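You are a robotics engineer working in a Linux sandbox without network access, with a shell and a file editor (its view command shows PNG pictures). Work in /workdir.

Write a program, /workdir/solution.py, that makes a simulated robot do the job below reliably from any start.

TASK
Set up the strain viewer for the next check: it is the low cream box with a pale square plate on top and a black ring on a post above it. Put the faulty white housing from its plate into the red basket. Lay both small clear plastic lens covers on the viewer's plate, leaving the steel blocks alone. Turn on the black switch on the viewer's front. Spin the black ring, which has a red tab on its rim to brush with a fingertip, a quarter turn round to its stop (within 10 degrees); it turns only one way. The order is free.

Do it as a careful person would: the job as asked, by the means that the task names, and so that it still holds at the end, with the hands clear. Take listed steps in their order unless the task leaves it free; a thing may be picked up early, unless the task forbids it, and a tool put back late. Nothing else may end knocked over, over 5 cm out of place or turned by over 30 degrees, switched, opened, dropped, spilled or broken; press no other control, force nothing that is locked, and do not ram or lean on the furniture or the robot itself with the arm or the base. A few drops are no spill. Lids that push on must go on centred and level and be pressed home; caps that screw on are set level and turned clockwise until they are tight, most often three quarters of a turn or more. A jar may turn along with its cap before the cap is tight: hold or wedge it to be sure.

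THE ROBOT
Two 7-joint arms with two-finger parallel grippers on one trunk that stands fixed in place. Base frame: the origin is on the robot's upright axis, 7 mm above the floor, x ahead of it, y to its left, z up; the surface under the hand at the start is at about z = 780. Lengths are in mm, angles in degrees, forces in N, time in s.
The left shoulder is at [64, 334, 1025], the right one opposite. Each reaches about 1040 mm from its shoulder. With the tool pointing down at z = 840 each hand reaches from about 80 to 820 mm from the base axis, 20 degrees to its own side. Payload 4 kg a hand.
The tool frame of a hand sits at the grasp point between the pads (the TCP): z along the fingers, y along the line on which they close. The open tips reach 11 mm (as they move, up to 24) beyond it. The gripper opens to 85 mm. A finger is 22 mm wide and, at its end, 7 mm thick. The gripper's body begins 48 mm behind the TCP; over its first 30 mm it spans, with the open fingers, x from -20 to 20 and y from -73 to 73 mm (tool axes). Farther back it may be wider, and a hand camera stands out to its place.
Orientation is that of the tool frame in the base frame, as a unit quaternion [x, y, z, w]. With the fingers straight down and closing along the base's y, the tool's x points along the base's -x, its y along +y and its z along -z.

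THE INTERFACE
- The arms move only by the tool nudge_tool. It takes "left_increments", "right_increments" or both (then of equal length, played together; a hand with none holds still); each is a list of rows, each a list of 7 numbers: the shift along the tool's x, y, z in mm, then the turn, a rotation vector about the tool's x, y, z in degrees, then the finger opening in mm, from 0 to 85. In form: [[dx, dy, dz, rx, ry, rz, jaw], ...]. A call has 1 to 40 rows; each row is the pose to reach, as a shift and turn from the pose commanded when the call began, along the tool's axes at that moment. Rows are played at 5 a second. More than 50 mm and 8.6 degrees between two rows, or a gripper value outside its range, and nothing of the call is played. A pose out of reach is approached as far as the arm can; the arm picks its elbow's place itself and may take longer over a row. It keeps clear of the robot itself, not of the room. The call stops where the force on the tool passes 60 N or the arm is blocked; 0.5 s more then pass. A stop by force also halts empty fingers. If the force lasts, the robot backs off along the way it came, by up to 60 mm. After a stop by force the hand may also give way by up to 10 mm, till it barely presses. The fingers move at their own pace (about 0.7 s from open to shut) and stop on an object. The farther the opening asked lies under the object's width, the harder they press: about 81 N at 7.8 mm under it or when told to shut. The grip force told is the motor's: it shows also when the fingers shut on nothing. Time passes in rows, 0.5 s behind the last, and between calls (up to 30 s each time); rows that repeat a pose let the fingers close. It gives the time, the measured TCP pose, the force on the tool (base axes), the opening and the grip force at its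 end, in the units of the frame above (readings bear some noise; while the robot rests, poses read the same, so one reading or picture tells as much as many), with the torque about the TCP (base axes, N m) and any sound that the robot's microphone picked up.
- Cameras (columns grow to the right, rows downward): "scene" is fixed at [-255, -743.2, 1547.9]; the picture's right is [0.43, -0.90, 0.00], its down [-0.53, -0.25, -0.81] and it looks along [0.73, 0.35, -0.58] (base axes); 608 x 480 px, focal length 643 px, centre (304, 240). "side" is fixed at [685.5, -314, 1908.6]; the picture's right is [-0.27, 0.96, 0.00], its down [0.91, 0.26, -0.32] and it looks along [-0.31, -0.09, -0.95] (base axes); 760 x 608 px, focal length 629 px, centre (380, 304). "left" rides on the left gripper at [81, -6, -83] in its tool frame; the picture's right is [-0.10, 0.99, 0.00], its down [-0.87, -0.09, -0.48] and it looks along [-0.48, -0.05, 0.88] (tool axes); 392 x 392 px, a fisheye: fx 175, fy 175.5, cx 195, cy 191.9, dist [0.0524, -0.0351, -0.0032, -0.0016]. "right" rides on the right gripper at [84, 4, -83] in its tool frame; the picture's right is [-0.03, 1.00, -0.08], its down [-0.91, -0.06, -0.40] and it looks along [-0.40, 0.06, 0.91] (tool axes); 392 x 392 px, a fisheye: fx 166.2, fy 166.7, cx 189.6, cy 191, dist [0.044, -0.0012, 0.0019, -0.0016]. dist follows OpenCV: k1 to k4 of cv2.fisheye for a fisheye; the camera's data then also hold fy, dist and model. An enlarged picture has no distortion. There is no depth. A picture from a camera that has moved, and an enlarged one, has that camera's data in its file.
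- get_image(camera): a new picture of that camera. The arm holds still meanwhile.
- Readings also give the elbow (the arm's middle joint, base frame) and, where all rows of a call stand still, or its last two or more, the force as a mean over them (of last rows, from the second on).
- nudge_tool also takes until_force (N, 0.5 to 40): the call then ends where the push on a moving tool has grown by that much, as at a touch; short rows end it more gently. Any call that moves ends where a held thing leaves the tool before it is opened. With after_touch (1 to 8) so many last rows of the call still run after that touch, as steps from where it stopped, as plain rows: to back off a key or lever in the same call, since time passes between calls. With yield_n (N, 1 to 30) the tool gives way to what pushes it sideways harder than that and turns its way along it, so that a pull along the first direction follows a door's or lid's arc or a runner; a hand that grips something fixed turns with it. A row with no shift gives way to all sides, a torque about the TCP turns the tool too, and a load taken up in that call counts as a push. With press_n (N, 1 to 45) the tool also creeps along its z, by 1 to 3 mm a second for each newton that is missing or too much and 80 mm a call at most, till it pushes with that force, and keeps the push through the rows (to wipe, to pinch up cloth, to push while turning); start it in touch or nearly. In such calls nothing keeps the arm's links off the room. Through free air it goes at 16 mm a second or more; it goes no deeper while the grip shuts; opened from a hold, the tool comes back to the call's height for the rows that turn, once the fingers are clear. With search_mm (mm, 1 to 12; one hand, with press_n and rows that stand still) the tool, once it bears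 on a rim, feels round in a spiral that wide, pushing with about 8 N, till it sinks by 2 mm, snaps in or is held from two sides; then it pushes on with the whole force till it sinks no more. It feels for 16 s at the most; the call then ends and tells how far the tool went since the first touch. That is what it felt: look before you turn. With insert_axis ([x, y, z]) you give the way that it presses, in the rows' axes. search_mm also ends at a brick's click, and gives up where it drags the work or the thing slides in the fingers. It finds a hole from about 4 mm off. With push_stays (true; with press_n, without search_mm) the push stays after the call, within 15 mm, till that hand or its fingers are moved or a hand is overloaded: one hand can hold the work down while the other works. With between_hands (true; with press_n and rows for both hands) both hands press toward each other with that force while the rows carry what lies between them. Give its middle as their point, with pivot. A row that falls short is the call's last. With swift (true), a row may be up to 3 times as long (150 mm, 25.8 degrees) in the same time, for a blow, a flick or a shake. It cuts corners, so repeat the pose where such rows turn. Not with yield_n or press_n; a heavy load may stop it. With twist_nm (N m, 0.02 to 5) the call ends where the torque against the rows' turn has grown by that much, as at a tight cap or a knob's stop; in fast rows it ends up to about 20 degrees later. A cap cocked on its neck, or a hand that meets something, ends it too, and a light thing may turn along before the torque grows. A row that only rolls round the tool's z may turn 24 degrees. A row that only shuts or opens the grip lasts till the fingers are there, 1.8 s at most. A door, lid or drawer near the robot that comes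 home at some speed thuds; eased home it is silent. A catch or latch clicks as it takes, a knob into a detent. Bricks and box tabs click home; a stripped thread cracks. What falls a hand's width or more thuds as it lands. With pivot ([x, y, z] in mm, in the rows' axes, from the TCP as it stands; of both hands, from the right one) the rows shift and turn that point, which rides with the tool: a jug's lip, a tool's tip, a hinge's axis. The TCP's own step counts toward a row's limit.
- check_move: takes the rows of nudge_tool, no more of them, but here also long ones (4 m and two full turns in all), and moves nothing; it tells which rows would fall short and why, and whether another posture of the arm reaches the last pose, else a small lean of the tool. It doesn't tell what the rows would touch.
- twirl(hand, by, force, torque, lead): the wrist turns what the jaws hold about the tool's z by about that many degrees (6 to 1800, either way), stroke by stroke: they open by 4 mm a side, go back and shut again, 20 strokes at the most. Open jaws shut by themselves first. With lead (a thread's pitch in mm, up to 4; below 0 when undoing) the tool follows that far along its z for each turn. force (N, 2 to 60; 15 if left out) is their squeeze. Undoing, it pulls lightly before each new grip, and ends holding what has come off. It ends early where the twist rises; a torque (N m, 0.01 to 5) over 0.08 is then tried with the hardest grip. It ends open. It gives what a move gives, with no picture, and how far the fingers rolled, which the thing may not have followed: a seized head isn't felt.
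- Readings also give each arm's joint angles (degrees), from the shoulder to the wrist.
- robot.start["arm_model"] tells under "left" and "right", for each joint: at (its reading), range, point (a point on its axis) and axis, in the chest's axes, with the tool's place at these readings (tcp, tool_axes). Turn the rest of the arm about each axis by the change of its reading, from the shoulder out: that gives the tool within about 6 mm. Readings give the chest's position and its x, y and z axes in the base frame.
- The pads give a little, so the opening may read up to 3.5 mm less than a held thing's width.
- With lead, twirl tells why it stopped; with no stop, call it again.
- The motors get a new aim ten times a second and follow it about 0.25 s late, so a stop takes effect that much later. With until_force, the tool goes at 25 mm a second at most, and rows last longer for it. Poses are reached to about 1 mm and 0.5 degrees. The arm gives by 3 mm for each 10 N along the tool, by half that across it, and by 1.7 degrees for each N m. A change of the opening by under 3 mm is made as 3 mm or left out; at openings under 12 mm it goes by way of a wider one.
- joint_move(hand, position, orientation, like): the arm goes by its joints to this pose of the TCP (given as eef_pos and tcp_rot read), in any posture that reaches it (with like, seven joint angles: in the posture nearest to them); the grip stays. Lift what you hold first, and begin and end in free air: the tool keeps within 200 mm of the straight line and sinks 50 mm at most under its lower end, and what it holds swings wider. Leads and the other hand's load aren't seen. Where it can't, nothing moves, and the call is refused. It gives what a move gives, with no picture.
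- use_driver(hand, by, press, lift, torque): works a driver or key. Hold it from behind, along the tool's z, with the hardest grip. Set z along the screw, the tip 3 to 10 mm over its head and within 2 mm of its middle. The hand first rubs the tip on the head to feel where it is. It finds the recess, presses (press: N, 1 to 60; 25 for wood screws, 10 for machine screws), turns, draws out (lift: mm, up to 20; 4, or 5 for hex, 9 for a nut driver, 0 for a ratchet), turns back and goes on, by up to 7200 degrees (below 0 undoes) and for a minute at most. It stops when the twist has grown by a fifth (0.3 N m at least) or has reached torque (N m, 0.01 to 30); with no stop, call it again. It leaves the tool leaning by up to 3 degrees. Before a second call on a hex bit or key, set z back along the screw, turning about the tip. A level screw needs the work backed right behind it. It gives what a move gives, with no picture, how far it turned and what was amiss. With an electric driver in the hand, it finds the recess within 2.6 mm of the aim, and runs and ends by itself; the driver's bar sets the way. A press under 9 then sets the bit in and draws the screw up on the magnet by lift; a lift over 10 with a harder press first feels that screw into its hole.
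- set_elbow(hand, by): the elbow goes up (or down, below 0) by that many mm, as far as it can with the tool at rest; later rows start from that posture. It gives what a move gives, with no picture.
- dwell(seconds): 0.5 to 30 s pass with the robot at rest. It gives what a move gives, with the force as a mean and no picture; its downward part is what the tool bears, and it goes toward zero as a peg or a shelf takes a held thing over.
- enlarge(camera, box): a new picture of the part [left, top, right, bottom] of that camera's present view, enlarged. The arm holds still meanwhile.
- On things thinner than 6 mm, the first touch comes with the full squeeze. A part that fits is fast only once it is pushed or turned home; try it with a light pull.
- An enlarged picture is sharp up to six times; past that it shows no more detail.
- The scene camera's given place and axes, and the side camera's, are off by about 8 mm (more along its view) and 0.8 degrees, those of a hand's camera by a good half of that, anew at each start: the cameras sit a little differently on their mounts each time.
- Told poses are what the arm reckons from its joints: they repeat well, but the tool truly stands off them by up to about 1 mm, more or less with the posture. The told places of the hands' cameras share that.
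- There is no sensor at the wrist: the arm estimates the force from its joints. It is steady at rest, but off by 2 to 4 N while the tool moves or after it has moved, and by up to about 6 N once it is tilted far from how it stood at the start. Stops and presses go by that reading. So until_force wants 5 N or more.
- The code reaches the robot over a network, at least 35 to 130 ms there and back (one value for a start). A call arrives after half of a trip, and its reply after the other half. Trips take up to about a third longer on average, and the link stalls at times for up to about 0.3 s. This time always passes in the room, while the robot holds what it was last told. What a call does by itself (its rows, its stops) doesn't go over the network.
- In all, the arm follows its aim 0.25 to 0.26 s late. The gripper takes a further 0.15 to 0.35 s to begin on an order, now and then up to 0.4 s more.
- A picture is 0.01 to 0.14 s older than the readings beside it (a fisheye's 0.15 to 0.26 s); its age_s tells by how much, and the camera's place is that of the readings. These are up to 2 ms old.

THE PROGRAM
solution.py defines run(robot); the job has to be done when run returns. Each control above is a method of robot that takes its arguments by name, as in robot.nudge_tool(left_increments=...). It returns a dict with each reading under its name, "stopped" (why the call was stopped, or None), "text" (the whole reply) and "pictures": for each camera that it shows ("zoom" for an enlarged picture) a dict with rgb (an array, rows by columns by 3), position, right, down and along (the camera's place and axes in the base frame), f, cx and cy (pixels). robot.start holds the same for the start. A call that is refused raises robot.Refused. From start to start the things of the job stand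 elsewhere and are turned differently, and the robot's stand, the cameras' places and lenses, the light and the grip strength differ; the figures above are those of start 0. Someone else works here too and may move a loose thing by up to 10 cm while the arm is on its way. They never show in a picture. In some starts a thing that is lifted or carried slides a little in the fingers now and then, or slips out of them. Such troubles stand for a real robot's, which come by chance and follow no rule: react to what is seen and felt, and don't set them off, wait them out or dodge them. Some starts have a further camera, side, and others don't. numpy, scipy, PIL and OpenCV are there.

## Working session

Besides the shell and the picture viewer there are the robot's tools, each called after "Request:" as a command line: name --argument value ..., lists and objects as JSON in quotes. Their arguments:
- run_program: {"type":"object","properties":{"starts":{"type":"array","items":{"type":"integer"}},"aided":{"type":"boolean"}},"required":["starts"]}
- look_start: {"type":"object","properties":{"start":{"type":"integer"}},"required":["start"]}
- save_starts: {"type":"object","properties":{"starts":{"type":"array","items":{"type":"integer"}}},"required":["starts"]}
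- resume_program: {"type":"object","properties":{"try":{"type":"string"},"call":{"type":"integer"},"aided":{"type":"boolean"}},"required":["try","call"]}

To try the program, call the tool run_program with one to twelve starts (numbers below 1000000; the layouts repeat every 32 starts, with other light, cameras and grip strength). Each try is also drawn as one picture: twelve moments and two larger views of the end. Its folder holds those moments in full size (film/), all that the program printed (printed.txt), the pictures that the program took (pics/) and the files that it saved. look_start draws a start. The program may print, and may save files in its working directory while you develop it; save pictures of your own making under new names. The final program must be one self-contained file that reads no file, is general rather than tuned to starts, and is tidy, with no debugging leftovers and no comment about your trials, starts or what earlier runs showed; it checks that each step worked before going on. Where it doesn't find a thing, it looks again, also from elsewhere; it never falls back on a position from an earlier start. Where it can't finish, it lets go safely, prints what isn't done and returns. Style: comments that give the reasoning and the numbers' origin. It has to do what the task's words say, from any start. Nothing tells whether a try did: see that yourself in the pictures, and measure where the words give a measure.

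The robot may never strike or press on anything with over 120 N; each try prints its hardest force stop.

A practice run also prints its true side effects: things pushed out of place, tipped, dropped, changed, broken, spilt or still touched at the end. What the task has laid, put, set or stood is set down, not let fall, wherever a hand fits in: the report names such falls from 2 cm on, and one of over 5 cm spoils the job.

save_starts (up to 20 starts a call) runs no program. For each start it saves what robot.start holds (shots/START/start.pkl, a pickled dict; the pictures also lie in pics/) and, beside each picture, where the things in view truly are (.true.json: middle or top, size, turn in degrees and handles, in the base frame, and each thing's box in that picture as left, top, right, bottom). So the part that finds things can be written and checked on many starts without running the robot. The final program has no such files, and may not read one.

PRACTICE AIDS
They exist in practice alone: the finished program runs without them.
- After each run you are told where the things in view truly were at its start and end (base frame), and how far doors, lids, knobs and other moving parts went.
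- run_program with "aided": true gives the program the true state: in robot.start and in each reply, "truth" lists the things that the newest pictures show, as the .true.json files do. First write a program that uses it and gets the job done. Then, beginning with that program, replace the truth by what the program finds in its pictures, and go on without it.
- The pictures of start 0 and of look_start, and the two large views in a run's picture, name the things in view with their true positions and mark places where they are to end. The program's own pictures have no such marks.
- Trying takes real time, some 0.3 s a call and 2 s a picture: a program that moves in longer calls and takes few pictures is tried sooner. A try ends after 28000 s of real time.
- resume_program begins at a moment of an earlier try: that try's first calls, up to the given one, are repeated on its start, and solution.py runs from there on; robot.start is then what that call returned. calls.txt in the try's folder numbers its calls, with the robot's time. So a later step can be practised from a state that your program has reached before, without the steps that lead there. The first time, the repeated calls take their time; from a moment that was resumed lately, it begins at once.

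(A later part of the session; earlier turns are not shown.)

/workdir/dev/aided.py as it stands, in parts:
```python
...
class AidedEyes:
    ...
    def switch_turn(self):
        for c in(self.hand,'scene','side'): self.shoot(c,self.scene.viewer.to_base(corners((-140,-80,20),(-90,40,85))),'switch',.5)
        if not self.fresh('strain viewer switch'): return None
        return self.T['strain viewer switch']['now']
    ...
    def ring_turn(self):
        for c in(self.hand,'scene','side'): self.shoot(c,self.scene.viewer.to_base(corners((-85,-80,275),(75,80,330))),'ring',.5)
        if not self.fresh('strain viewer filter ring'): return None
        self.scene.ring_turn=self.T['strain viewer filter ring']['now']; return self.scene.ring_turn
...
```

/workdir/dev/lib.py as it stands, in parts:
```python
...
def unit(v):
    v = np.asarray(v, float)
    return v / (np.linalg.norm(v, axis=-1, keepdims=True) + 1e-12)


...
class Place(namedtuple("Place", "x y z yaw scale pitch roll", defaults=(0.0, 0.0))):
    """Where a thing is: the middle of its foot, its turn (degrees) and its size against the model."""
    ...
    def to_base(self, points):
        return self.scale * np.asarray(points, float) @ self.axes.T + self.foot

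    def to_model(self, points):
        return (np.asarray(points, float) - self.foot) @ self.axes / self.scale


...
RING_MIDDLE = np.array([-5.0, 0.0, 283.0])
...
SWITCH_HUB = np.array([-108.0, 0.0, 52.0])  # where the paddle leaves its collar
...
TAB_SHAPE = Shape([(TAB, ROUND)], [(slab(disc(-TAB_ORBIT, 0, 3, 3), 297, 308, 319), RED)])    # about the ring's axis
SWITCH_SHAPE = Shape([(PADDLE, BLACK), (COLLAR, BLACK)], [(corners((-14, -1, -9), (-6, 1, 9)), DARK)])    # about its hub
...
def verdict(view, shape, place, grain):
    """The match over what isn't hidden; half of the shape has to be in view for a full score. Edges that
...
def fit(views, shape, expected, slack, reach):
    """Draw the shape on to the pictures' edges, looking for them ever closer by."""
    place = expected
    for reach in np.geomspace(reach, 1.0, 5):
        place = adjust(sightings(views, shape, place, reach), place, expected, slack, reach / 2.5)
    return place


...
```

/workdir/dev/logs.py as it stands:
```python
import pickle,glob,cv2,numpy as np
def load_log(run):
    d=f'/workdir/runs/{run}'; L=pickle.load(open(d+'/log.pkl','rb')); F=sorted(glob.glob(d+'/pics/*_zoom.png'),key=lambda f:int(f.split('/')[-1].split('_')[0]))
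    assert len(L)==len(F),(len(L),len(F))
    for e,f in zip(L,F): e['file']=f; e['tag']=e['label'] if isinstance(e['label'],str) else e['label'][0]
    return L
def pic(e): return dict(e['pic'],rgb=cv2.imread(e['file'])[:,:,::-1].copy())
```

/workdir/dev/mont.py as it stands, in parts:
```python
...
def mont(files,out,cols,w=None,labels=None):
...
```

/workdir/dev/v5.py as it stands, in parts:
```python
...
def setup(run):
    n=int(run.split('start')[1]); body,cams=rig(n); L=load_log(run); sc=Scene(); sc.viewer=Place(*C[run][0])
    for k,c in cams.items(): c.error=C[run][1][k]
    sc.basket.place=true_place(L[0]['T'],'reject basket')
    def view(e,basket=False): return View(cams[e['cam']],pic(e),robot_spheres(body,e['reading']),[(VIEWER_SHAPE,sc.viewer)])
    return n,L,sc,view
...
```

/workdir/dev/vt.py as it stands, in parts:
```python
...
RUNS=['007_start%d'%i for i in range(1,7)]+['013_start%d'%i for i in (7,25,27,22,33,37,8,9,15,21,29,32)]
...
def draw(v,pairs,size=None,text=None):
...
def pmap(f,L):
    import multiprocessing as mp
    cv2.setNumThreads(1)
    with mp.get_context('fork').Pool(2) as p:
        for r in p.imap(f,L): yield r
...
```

View /workdir/dev/m1.png

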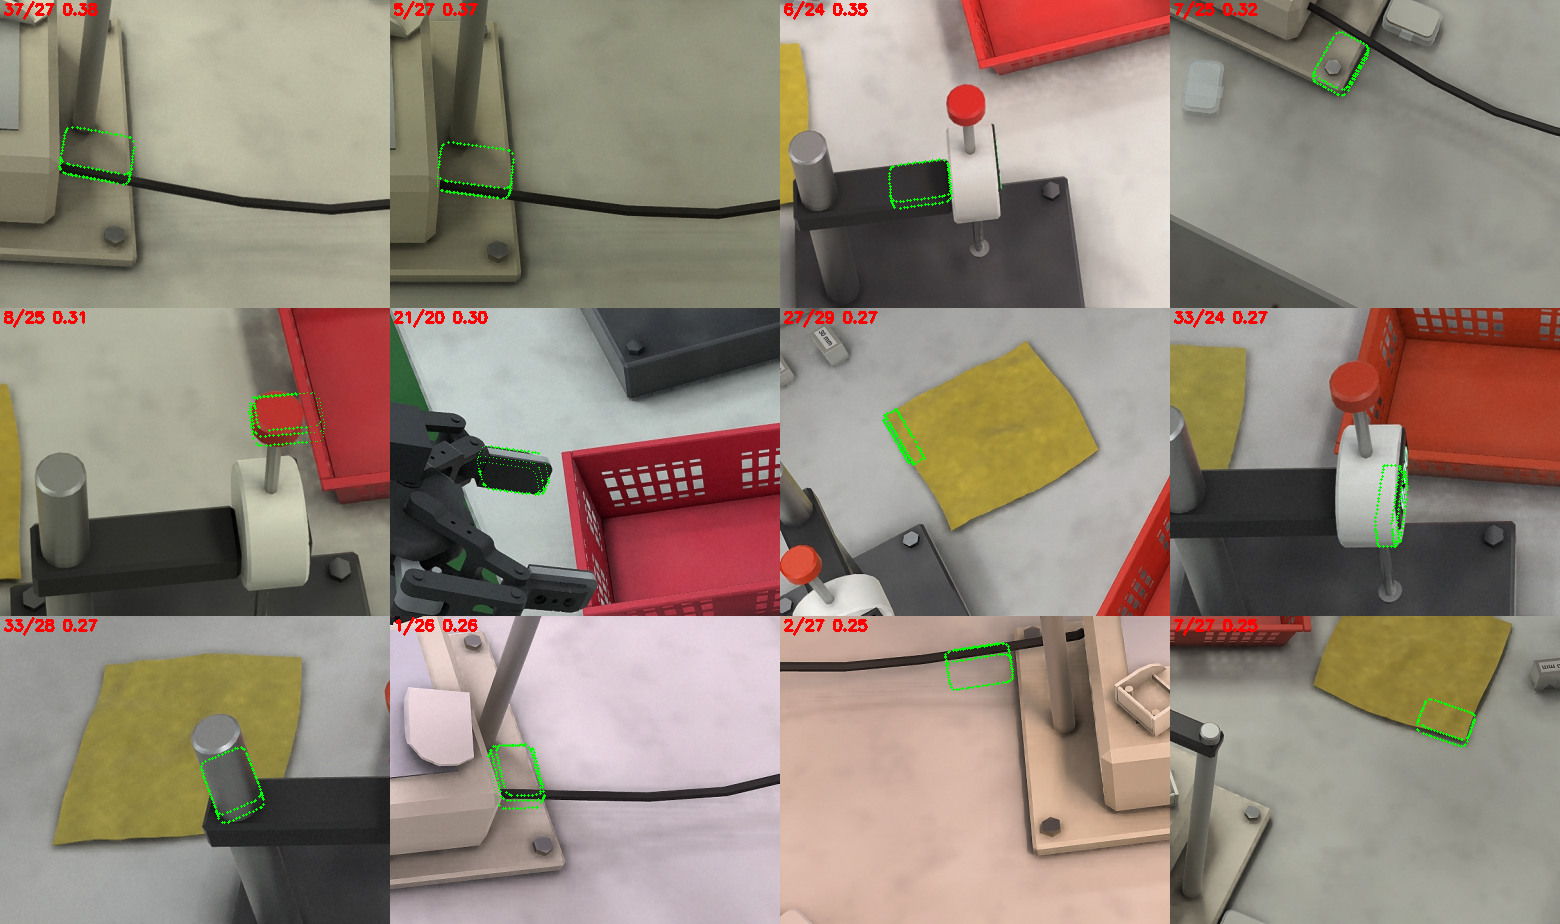

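```bash
cd /workdir/dev && export OMP_NUM_THREADS=1 OPENBLAS_NUM_THREADS=1 && cat > v7.py <<'E'
from v5 import *
def read_turn(view, shape, place_at):
    turns=np.arange(-20,111,3)
    scores=np.array([verdict(view,shape,place_at(t),1.0).score for t in turns])
    guess=place_at(turns[scores.argmax()])
    slack=(1,1,1,*(5*np.abs(np.subtract(place_at(1),place_at(0)))[3:]))
    p=fit([view],shape,guess,slack,3)
    turn=turns[scores.argmax()]+(p.yaw-guess.yaw)+(p.roll-guess.roll)
    return turn,verdict(view,shape,p,.4).score,scores.max(),scores[np.abs(turns-turn)>25].max(),p
def one(run):
    n,L,sc,view=setup(run); out=[]; V=sc.viewer
    for i,e in enumerate(L):
        if e['tag']!=TAG or e['cam']=='side': continue
        v=view(e)
        if TAG=='ring': sh=TAB_SHAPE; pa=lambda t:Place(*V.to_base(RING_MIDDLE*[1,1,0]),V.yaw+t,V.scale); nm='strain viewer filter ring'
        else: sh=SWITCH_SHAPE; pa=lambda t:Place(*V.to_base(SWITCH_HUB),V.yaw,V.scale,0,t-45); nm='strain viewer switch'
        same=[x for x in L if x['reading']['time']==e['reading']['time'] and nm in x['fresh']]
        true=same[-1]['T'][nm]['now'] if same else -99
        t,s,c,o,p=read_turn(v,sh,pa); d=unit(V.to_model(v.eye)-(SWITCH_HUB if TAG!='ring' else RING_MIDDLE))
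        out.append((s,f"{n}/{i} {e['cam'][0]} true {true:.0f} got {t:.0f} s {s:.2f} c {c:.2f} other {o:.2f} dir {d}",draw(v,[(sh,p)],300,f'{n}/{i} {true:.0f} {t:.0f} {s:.2f}')))
    return out
TAG=sys.argv[1]
O=sorted(sum(pmap(one,RUNS),[]),key=lambda o:o[0]); O=[o for o in O if o[0]>.02]
for o in O: print(o[1])
mont([o[2] for o in O[:20]],'m1.png',5)
E
python3 v7.py switch
```

```text
6/141 r true 0 got -7 s 0.06 c 0.11 other 0.00 dir [0.49 0.6  0.64]
22/145 r true 0 got -1 s 0.08 c 0.11 other 0.01 dir [0.44 0.63 0.64]
37/144 r true 0 got 0 s 0.11 c 0.18 other -0.00 dir [0.4  0.63 0.67]
4/149 r true 0 got -7 s 0.12 c 0.09 other -0.00 dir [0.46 0.6  0.66]
5/225 r true 0 got 22 s 0.18 c 0.23 other 0.22 dir [-0.6   0.02  0.8 ]
5/219 r true 0 got 11 s 0.18 c 0.29 other 0.24 dir [-0.59  0.03  0.8 ]
29/146 s true 90 got 85 s 0.20 c 0.16 other 0.01 dir [-0.36 -0.28  0.89]
32/152 r true 0 got 8 s 0.21 c 0.19 other 0.06 dir [0.32 0.65 0.69]
15/147 r true 0 got 18 s 0.22 c 0.27 other 0.23 dir [ 0.21 -0.44  0.87]
21/143 r true 90 got 100 s 0.23 c 0.30 other 0.24 dir [-0.7  -0.06  0.71]
3/142 r true 0 got 98 s 0.24 c 0.30 other 0.28 dir [ 0.07 -0.39  0.92]
27/189 l true 0 got -13 s 0.26 c 0.54 other 0.49 dir [-0.34  0.02  0.94]
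21/144 s true 90 got 90 s 0.29 c 0.47 other 0.26 dir [-0.24 -0.52  0.82]
29/142 r true 0 got 1 s 0.30 c 0.20 other 0.04 dir [0.34 0.64 0.69]
22/148 r true 90 got 89 s 0.30 c 0.47 other 0.36 dir [0.1  0.02 1.  ]
9/143 r true 0 got 96 s 0.31 c 0.38 other 0.32 dir [-0.04 -0.18  0.98]
8/144 r true 0 got -1 s 0.31 c 0.33 other -0.00 dir [0.45 0.61 0.66]
9/146 r true 90 got -7 s 0.32 c 0.22 other 0.14 dir [0.06 0.19 0.98]
6/147 r true 66 got 75 s 0.33 c 0.47 other 0.36 dir [0.09 0.17 0.98]
22/149 s true 90 got 90 s 0.35 c 0.49 other 0.22 dir [-0.21 -0.62  0.76]
25/187 s true 0 got 14 s 0.36 c 0.70 other 0.68 dir [-0.19 -0.65  0.73]
1/210 s true 90 got 65 s 0.36 c 0.39 other 0.34 dir [-0.09 -0.53  0.84]
25/190 s true 90 got 87 s 0.37 c 0.52 other 0.15 dir [-0.19 -0.65  0.73]
3/145 r true 90 got 79 s 0.38 c 0.48 other 0.40 dir [ 0.22 -0.13  0.97]
29/143 s true 0 got -1 s 0.38 c 0.55 other 0.41 dir [-0.36 -0.28  0.89]
9/144 s true 0 got 9 s 0.39 c 0.26 other 0.20 dir [ 0.16 -0.5   0.85]
2/143 r true 90 got 76 s 0.40 c 0.52 other 0.39 dir [-0.73  0.05  0.69]
3/146 s true 90 got 88 s 0.43 c 0.55 other 0.07 dir [-0.45 -0.24  0.86]
7/149 r true 0 got 4 s 0.44 c 0.38 other -0.00 dir [0.01 0.65 0.76]
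6/150 r true 74 got 65 s 0.45 c 0.53 other 0.42 dir [0.09 0.16 0.98]
21/141 s true 0 got 5 s 0.45 c 0.67 other 0.59 dir [-0.24 -0.52  0.82]
6/144 r true 63 got 54 s 0.46 c 0.45 other 0.30 dir [0.09 0.16 0.98]
22/146 s true 0 got 15 s 0.46 c 0.68 other 0.61 dir [-0.21 -0.62  0.76]
15/150 r true 90 got 80 s 0.47 c 0.40 other 0.37 dir [ 0.07 -0.17  0.98]
3/143 s true 0 got 2 s 0.48 c 0.66 other 0.38 dir [-0.45 -0.24  0.86]
27/192 l true 90 got 92 s 0.49 c 0.65 other 0.49 dir [-0.08  0.19  0.98]
21/140 r true 0 got 7 s 0.50 c 0.39 other 0.06 dir [0.12 0.63 0.76]
15/151 s true 90 got 88 s 0.53 c 0.63 other 0.40 dir [-0.38  0.45  0.81]
25/186 r true 0 got 8 s 0.54 c 0.70 other 0.58 dir [-0.24 -0.49  0.84]
8/145 s true 0 got -0 s 0.54 c 0.56 other 0.13 dir [0.14 0.71 0.69]
15/148 s true 0 got -0 s 0.54 c 0.62 other 0.17 dir [-0.38  0.45  0.81]
27/190 s true 0 got 0 s 0.56 c 0.65 other 0.23 dir [-0.37  0.29  0.88]
32/155 r true 90 got 89 s 0.56 c 0.53 other 0.34 dir [-0.62  0.08  0.78]
32/156 s true 90 got 89 s 0.57 c 0.54 other 0.22 dir [-0.6  -0.19  0.77]
2/140 r true 0 got -0 s 0.58 c 0.26 other 0.00 dir [0.43 0.49 0.76]
32/153 s true 0 got 1 s 0.60 c 0.69 other 0.39 dir [-0.6  -0.19  0.77]
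8/148 s true 90 got 95 s 0.60 c 0.68 other 0.66 dir [0.14 0.71 0.69]
33/160 r true 0 got 4 s 0.61 c 0.44 other 0.13 dir [0.03 0.65 0.76]
9/147 s true 90 got 90 s 0.62 c 0.65 other 0.34 dir [ 0.16 -0.5   0.85]
1/206 r true 0 got 4 s 0.62 c 0.59 other 0.21 dir [0.04 0.64 0.77]
4/153 s true 90 got 90 s 0.62 c 0.73 other 0.05 dir [ 0.25 -0.59  0.77]
29/145 r true 90 got 90 s 0.63 c 0.31 other 0.13 dir [-0.71  0.    0.7 ]
25/189 r true 90 got 90 s 0.63 c 0.53 other 0.17 dir [-0.73 -0.03  0.69]
33/161 s true 0 got -3 s 0.64 c 0.55 other -0.00 dir [-0.02  0.74  0.67]
5/222 r true 0 got -1 s 0.66 c 0.28 other 0.25 dir [-0.6   0.02  0.8 ]
7/153 s true 90 got 90 s 0.67 c 0.67 other 0.21 dir [ 0.28 -0.44  0.85]
37/148 s true 90 got 90 s 0.70 c 0.66 other 0.21 dir [ 0.14 -0.64  0.76]
4/152 r true 90 got 90 s 0.70 c 0.63 other 0.29 dir [-0.7   0.02  0.71]
6/145 s true 63 got 62 s 0.71 c 0.69 other 0.63 dir [0.05 0.66 0.75]
8/147 r true 90 got 90 s 0.71 c 0.50 other 0.44 dir [0.03 0.01 1.  ]
1/207 s true 0 got -20 s 0.71 c 0.76 other 0.73 dir [-0.09 -0.53  0.84]
37/147 r true 90 got 91 s 0.72 c 0.25 other 0.16 dir [-0.59  0.08  0.8 ]
1/209 r true 90 got 89 s 0.73 c 0.65 other 0.31 dir [-0.71  0.06  0.7 ]
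4/150 s true 0 got -11 s 0.73 c 0.86 other 0.74 dir [ 0.25 -0.59  0.77]
7/152 r true 90 got 91 s 0.73 c 0.37 other 0.27 dir [-0.74  0.09  0.67]
6/148 s true 66 got 65 s 0.74 c 0.69 other 0.68 dir [0.05 0.66 0.75]
2/144 s true 90 got 95 s 0.74 c 0.74 other 0.71 dir [0.16 0.65 0.74]
6/151 s true 74 got 98 s 0.75 c 0.74 other 0.73 dir [0.05 0.66 0.75]
37/145 s true 0 got -2 s 0.75 c 0.66 other 0.59 dir [ 0.14 -0.64  0.76]
7/150 s true 0 got -1 s 0.77 c 0.76 other 0.36 dir [ 0.28 -0.44  0.85]
33/164 s true 90 got 65 s 0.78 c 0.78 other 0.77 dir [-0.02  0.74  0.67]
33/163 r true 90 got 90 s 0.78 c 0.51 other 0.12 dir [-0.69  0.1   0.72]
5/217 s true 0 got 4 s 0.80 c 0.71 other 0.45 dir [ 0.08 -0.63  0.77]
5/226 s true 0 got 3 s 0.81 c 0.71 other 0.45 dir [ 0.08 -0.63  0.77]
5/220 s true 0 got 3 s 0.81 c 0.71 other 0.45 dir [ 0.08 -0.63  0.77]
5/223 s true 0 got 3 s 0.82 c 0.72 other 0.45 dir [ 0.08 -0.63  0.77]
```

View /workdir/dev/m1.png

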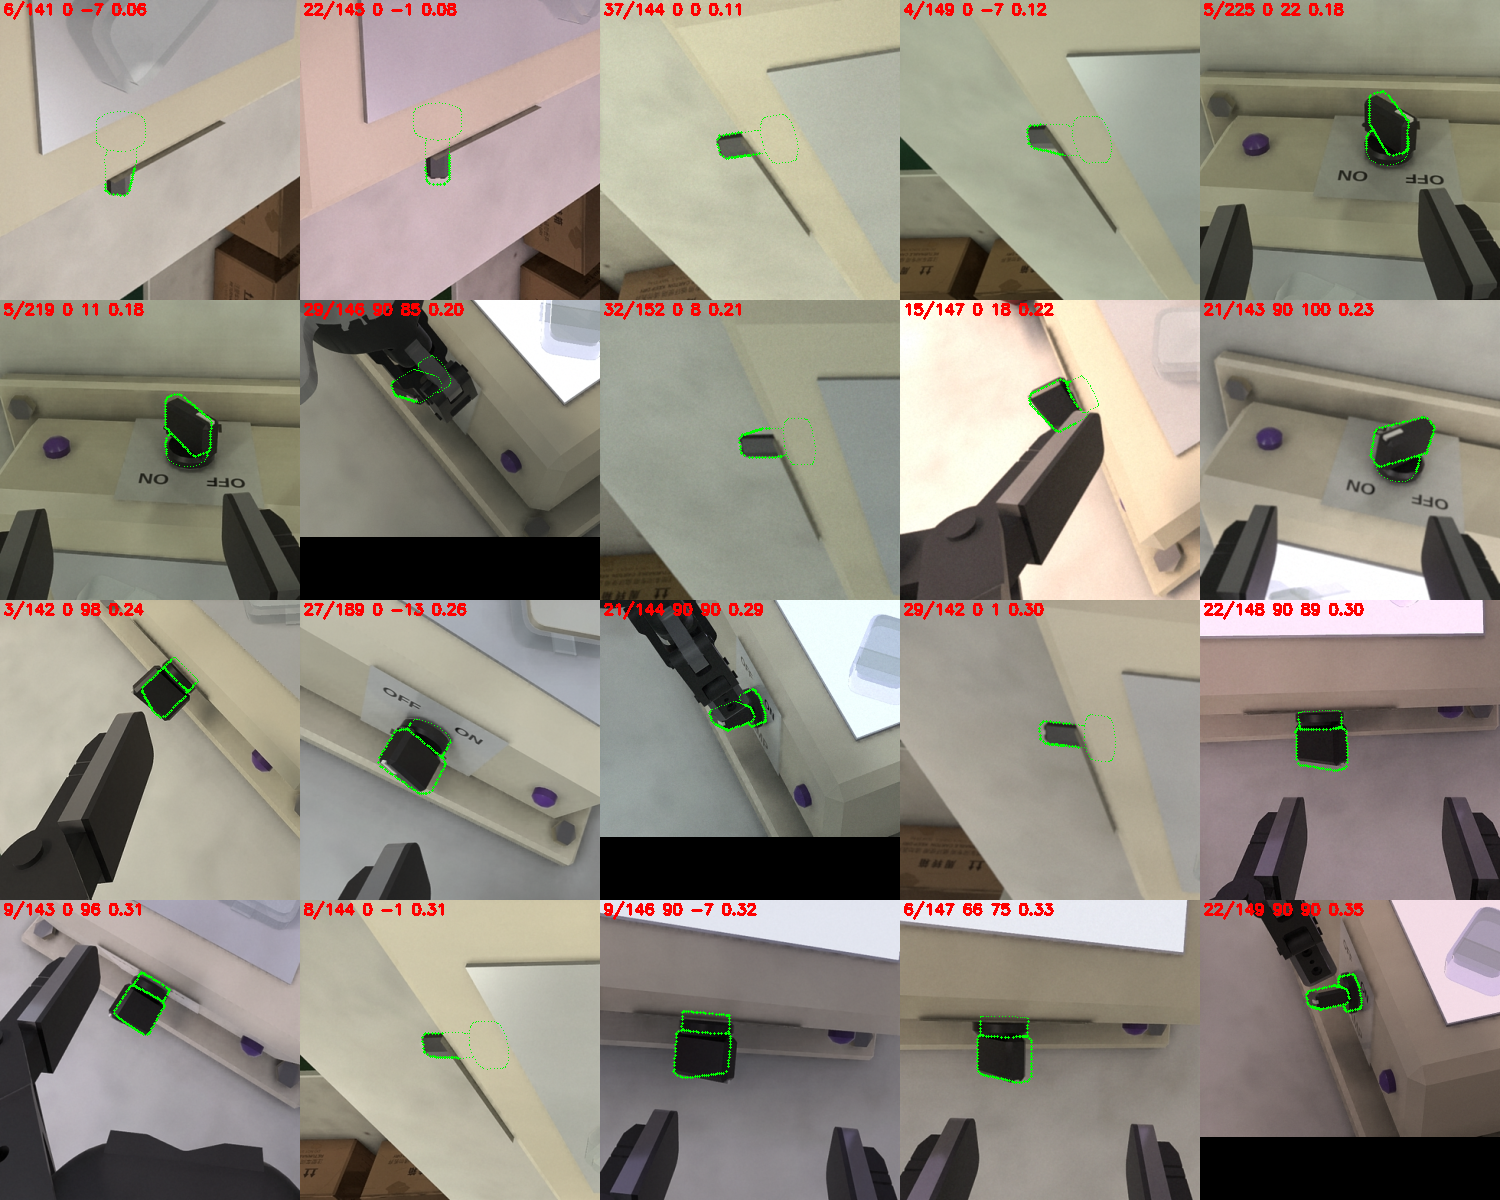

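```bash
cd /workdir/dev && export OMP_NUM_THREADS=1 OPENBLAS_NUM_THREADS=1 && python3 v7.py ring | awk '{print $1,$2,$4,$6,$8,$10,$12}' | paste - - - | head -40; python3 - <<'E'
from logs import *
L=load_log('013_start7')
for e in L[:6]+L[-6:]: print(e['cam'],e['tag'],e['box'],pic(e)['rgb'].shape,{k:e['pic'][k] for k in ('f','cx','cy')})
E
```

```text
29/154 s 90 90 0.03 0.02 -0.00	22/153 r 0 -4 0.30 0.28 -0.00	25/198 s 90 90 0.57 0.50 -0.00
32/163 r 90 90 0.60 0.49 -0.00	22/157 s 90 90 0.60 0.44 0.00	33/172 s 90 90 0.61 0.35 -0.00
8/155 r 90 90 0.62 0.49 -0.00	37/153 s 0 -0 0.63 0.44 -0.00	8/156 s 90 90 0.64 0.49 -0.00
37/150 s 0 -0 0.65 0.48 -0.00	33/169 s 0 -0 0.65 0.67 -0.00	9/152 s 0 0 0.66 0.61 0.00
2/149 s 90 90 0.68 0.43 -0.00	22/156 r 90 91 0.69 0.52 -0.00	1/212 s 0 0 0.70 0.62 0.00
27/201 s 90 90 0.71 0.43 -0.00	15/158 r 90 90 0.71 0.28 -0.00	15/159 s 90 90 0.71 0.56 -0.00
27/200 l 90 90 0.72 0.45 -0.00	9/154 r 90 89 0.72 0.58 -0.00	32/160 r 0 1 0.73 0.70 -0.00
3/150 r 90 89 0.73 0.48 -0.00	22/154 s 0 0 0.74 0.76 -0.00	3/151 s 90 90 0.75 0.47 -0.00
22/151 s 0 0 0.76 0.78 -0.00	5/228 s 0 -0 0.76 0.63 -0.00	21/152 s 90 90 0.76 0.65 0.00
25/195 s 0 0 0.76 0.77 -0.00	4/155 s 0 0 0.77 0.66 0.03	33/166 s 0 -0 0.77 0.73 -0.00
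25/192 s 0 0 0.78 0.77 -0.00	32/161 s 0 0 0.78 0.67 -0.00	21/149 s 0 0 0.80 0.78 -0.00
27/198 s 0 -0 0.80 0.63 -0.00	37/156 s 90 90 0.80 0.59 0.01	9/149 s 0 0 0.80 0.72 0.00
2/146 s 0 -0 0.81 0.66 -0.00	21/148 r 0 -1 0.81 0.78 -0.00	4/158 s 90 90 0.81 0.62 -0.00
37/155 r 90 90 0.81 0.36 0.01	8/150 s 0 0 0.81 0.82 -0.00	8/153 s 0 0 0.82 0.80 -0.00
29/150 r 0 -0 0.82 0.49 0.00	29/153 r 90 91 0.82 0.87 -0.00	37/152 r 0 -0 0.82 0.72 -0.00
21/146 s 0 0 0.83 0.78 -0.00	4/157 r 90 91 0.83 0.88 -0.00	1/214 r 90 91 0.83 0.65 -0.00
9/151 r 0 0 0.83 0.28 -0.00	2/148 r 90 91 0.84 0.69 0.01	27/197 l 0 -0 0.84 0.42 -0.00
8/152 r 0 -1 0.85 0.40 -0.00	25/194 r 0 0 0.85 0.55 -0.00	27/195 s 0 -0 0.85 0.65 -0.00
15/156 s 0 -0 0.85 0.75 -0.00	15/153 s 0 -0 0.85 0.77 -0.00	21/151 r 90 90 0.85 0.65 -0.00
15/155 r 0 -1 0.86 0.63 -0.00	29/151 s 0 0 0.86 0.59 -0.00	7/160 r 90 89 0.86 0.58 -0.00
33/171 r 90 91 0.86 0.86 0.00	6/153 s 0 -0 0.86 0.65 -0.00	29/148 s 0 0 0.87 0.53 -0.00
7/155 s 0 -0 0.87 0.70 -0.00	7/158 s 0 -0 0.87 0.72 -0.00	25/197 r 90 90 0.87 0.37 0.02
9/155 s 90 90 0.88 0.54 0.00	7/157 r 0 -1 0.88 0.54 -0.00	1/215 s 90 90 0.88 0.54 -0.00
7/161 s 90 90 0.90 0.74 0.00	33/168 r 0 -1 0.90 0.59 -0.00	
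right viewer [133, 58, 251, 236] (392, 392, 3) {'f': 330.7, 'cx': 208.7, 'cy': 321.1}
scene viewer [238, 235, 382, 408] (480, 608, 3) {'f': 1829.5, 'cx': 287.4, 'cy': 13.9}
right tile [60, 18, 170, 119] (392, 392, 3) {'f': 196.9, 'cx': 422.2, 'cy': 422.2}
right tile [117, 18, 246, 103] (392, 392, 3) {'f': 327.3, 'cx': 253.6, 'cy': 569.8}
right tile [212, 12, 312, 96] (392, 392, 3) {'f': 190.6, 'cx': -16.9, 'cy': 408.5}
right tile [74, 73, 182, 151] (392, 392, 3) {'f': 440.1, 'cx': 428.1, 'cy': 468.2}
right ring [138, 63, 276, 194] (392, 392, 3) {'f': 409.9, 'cx': 163.8, 'cy': 394.3}
scene ring [258, 236, 347, 322] (480, 608, 3) {'f': 3680.3, 'cx': 312.4, 'cy': 22.3}
side ring [390, 108, 554, 274] (608, 760, 3) {'f': 2635.0, 'cx': 43.0, 'cy': 717.9}
right ring [106, 179, 265, 322] (392, 392, 3) {'f': 361.3, 'cx': 229.6, 'cy': 59.2}
scene ring [258, 236, 347, 322] (480, 608, 3) {'f': 3680.3, 'cx': 312.4, 'cy': 22.3}
side ring [390, 108, 554, 274] (608, 760, 3) {'f': 2635.0, 'cx': 43.0, 'cy': 717.9}
```

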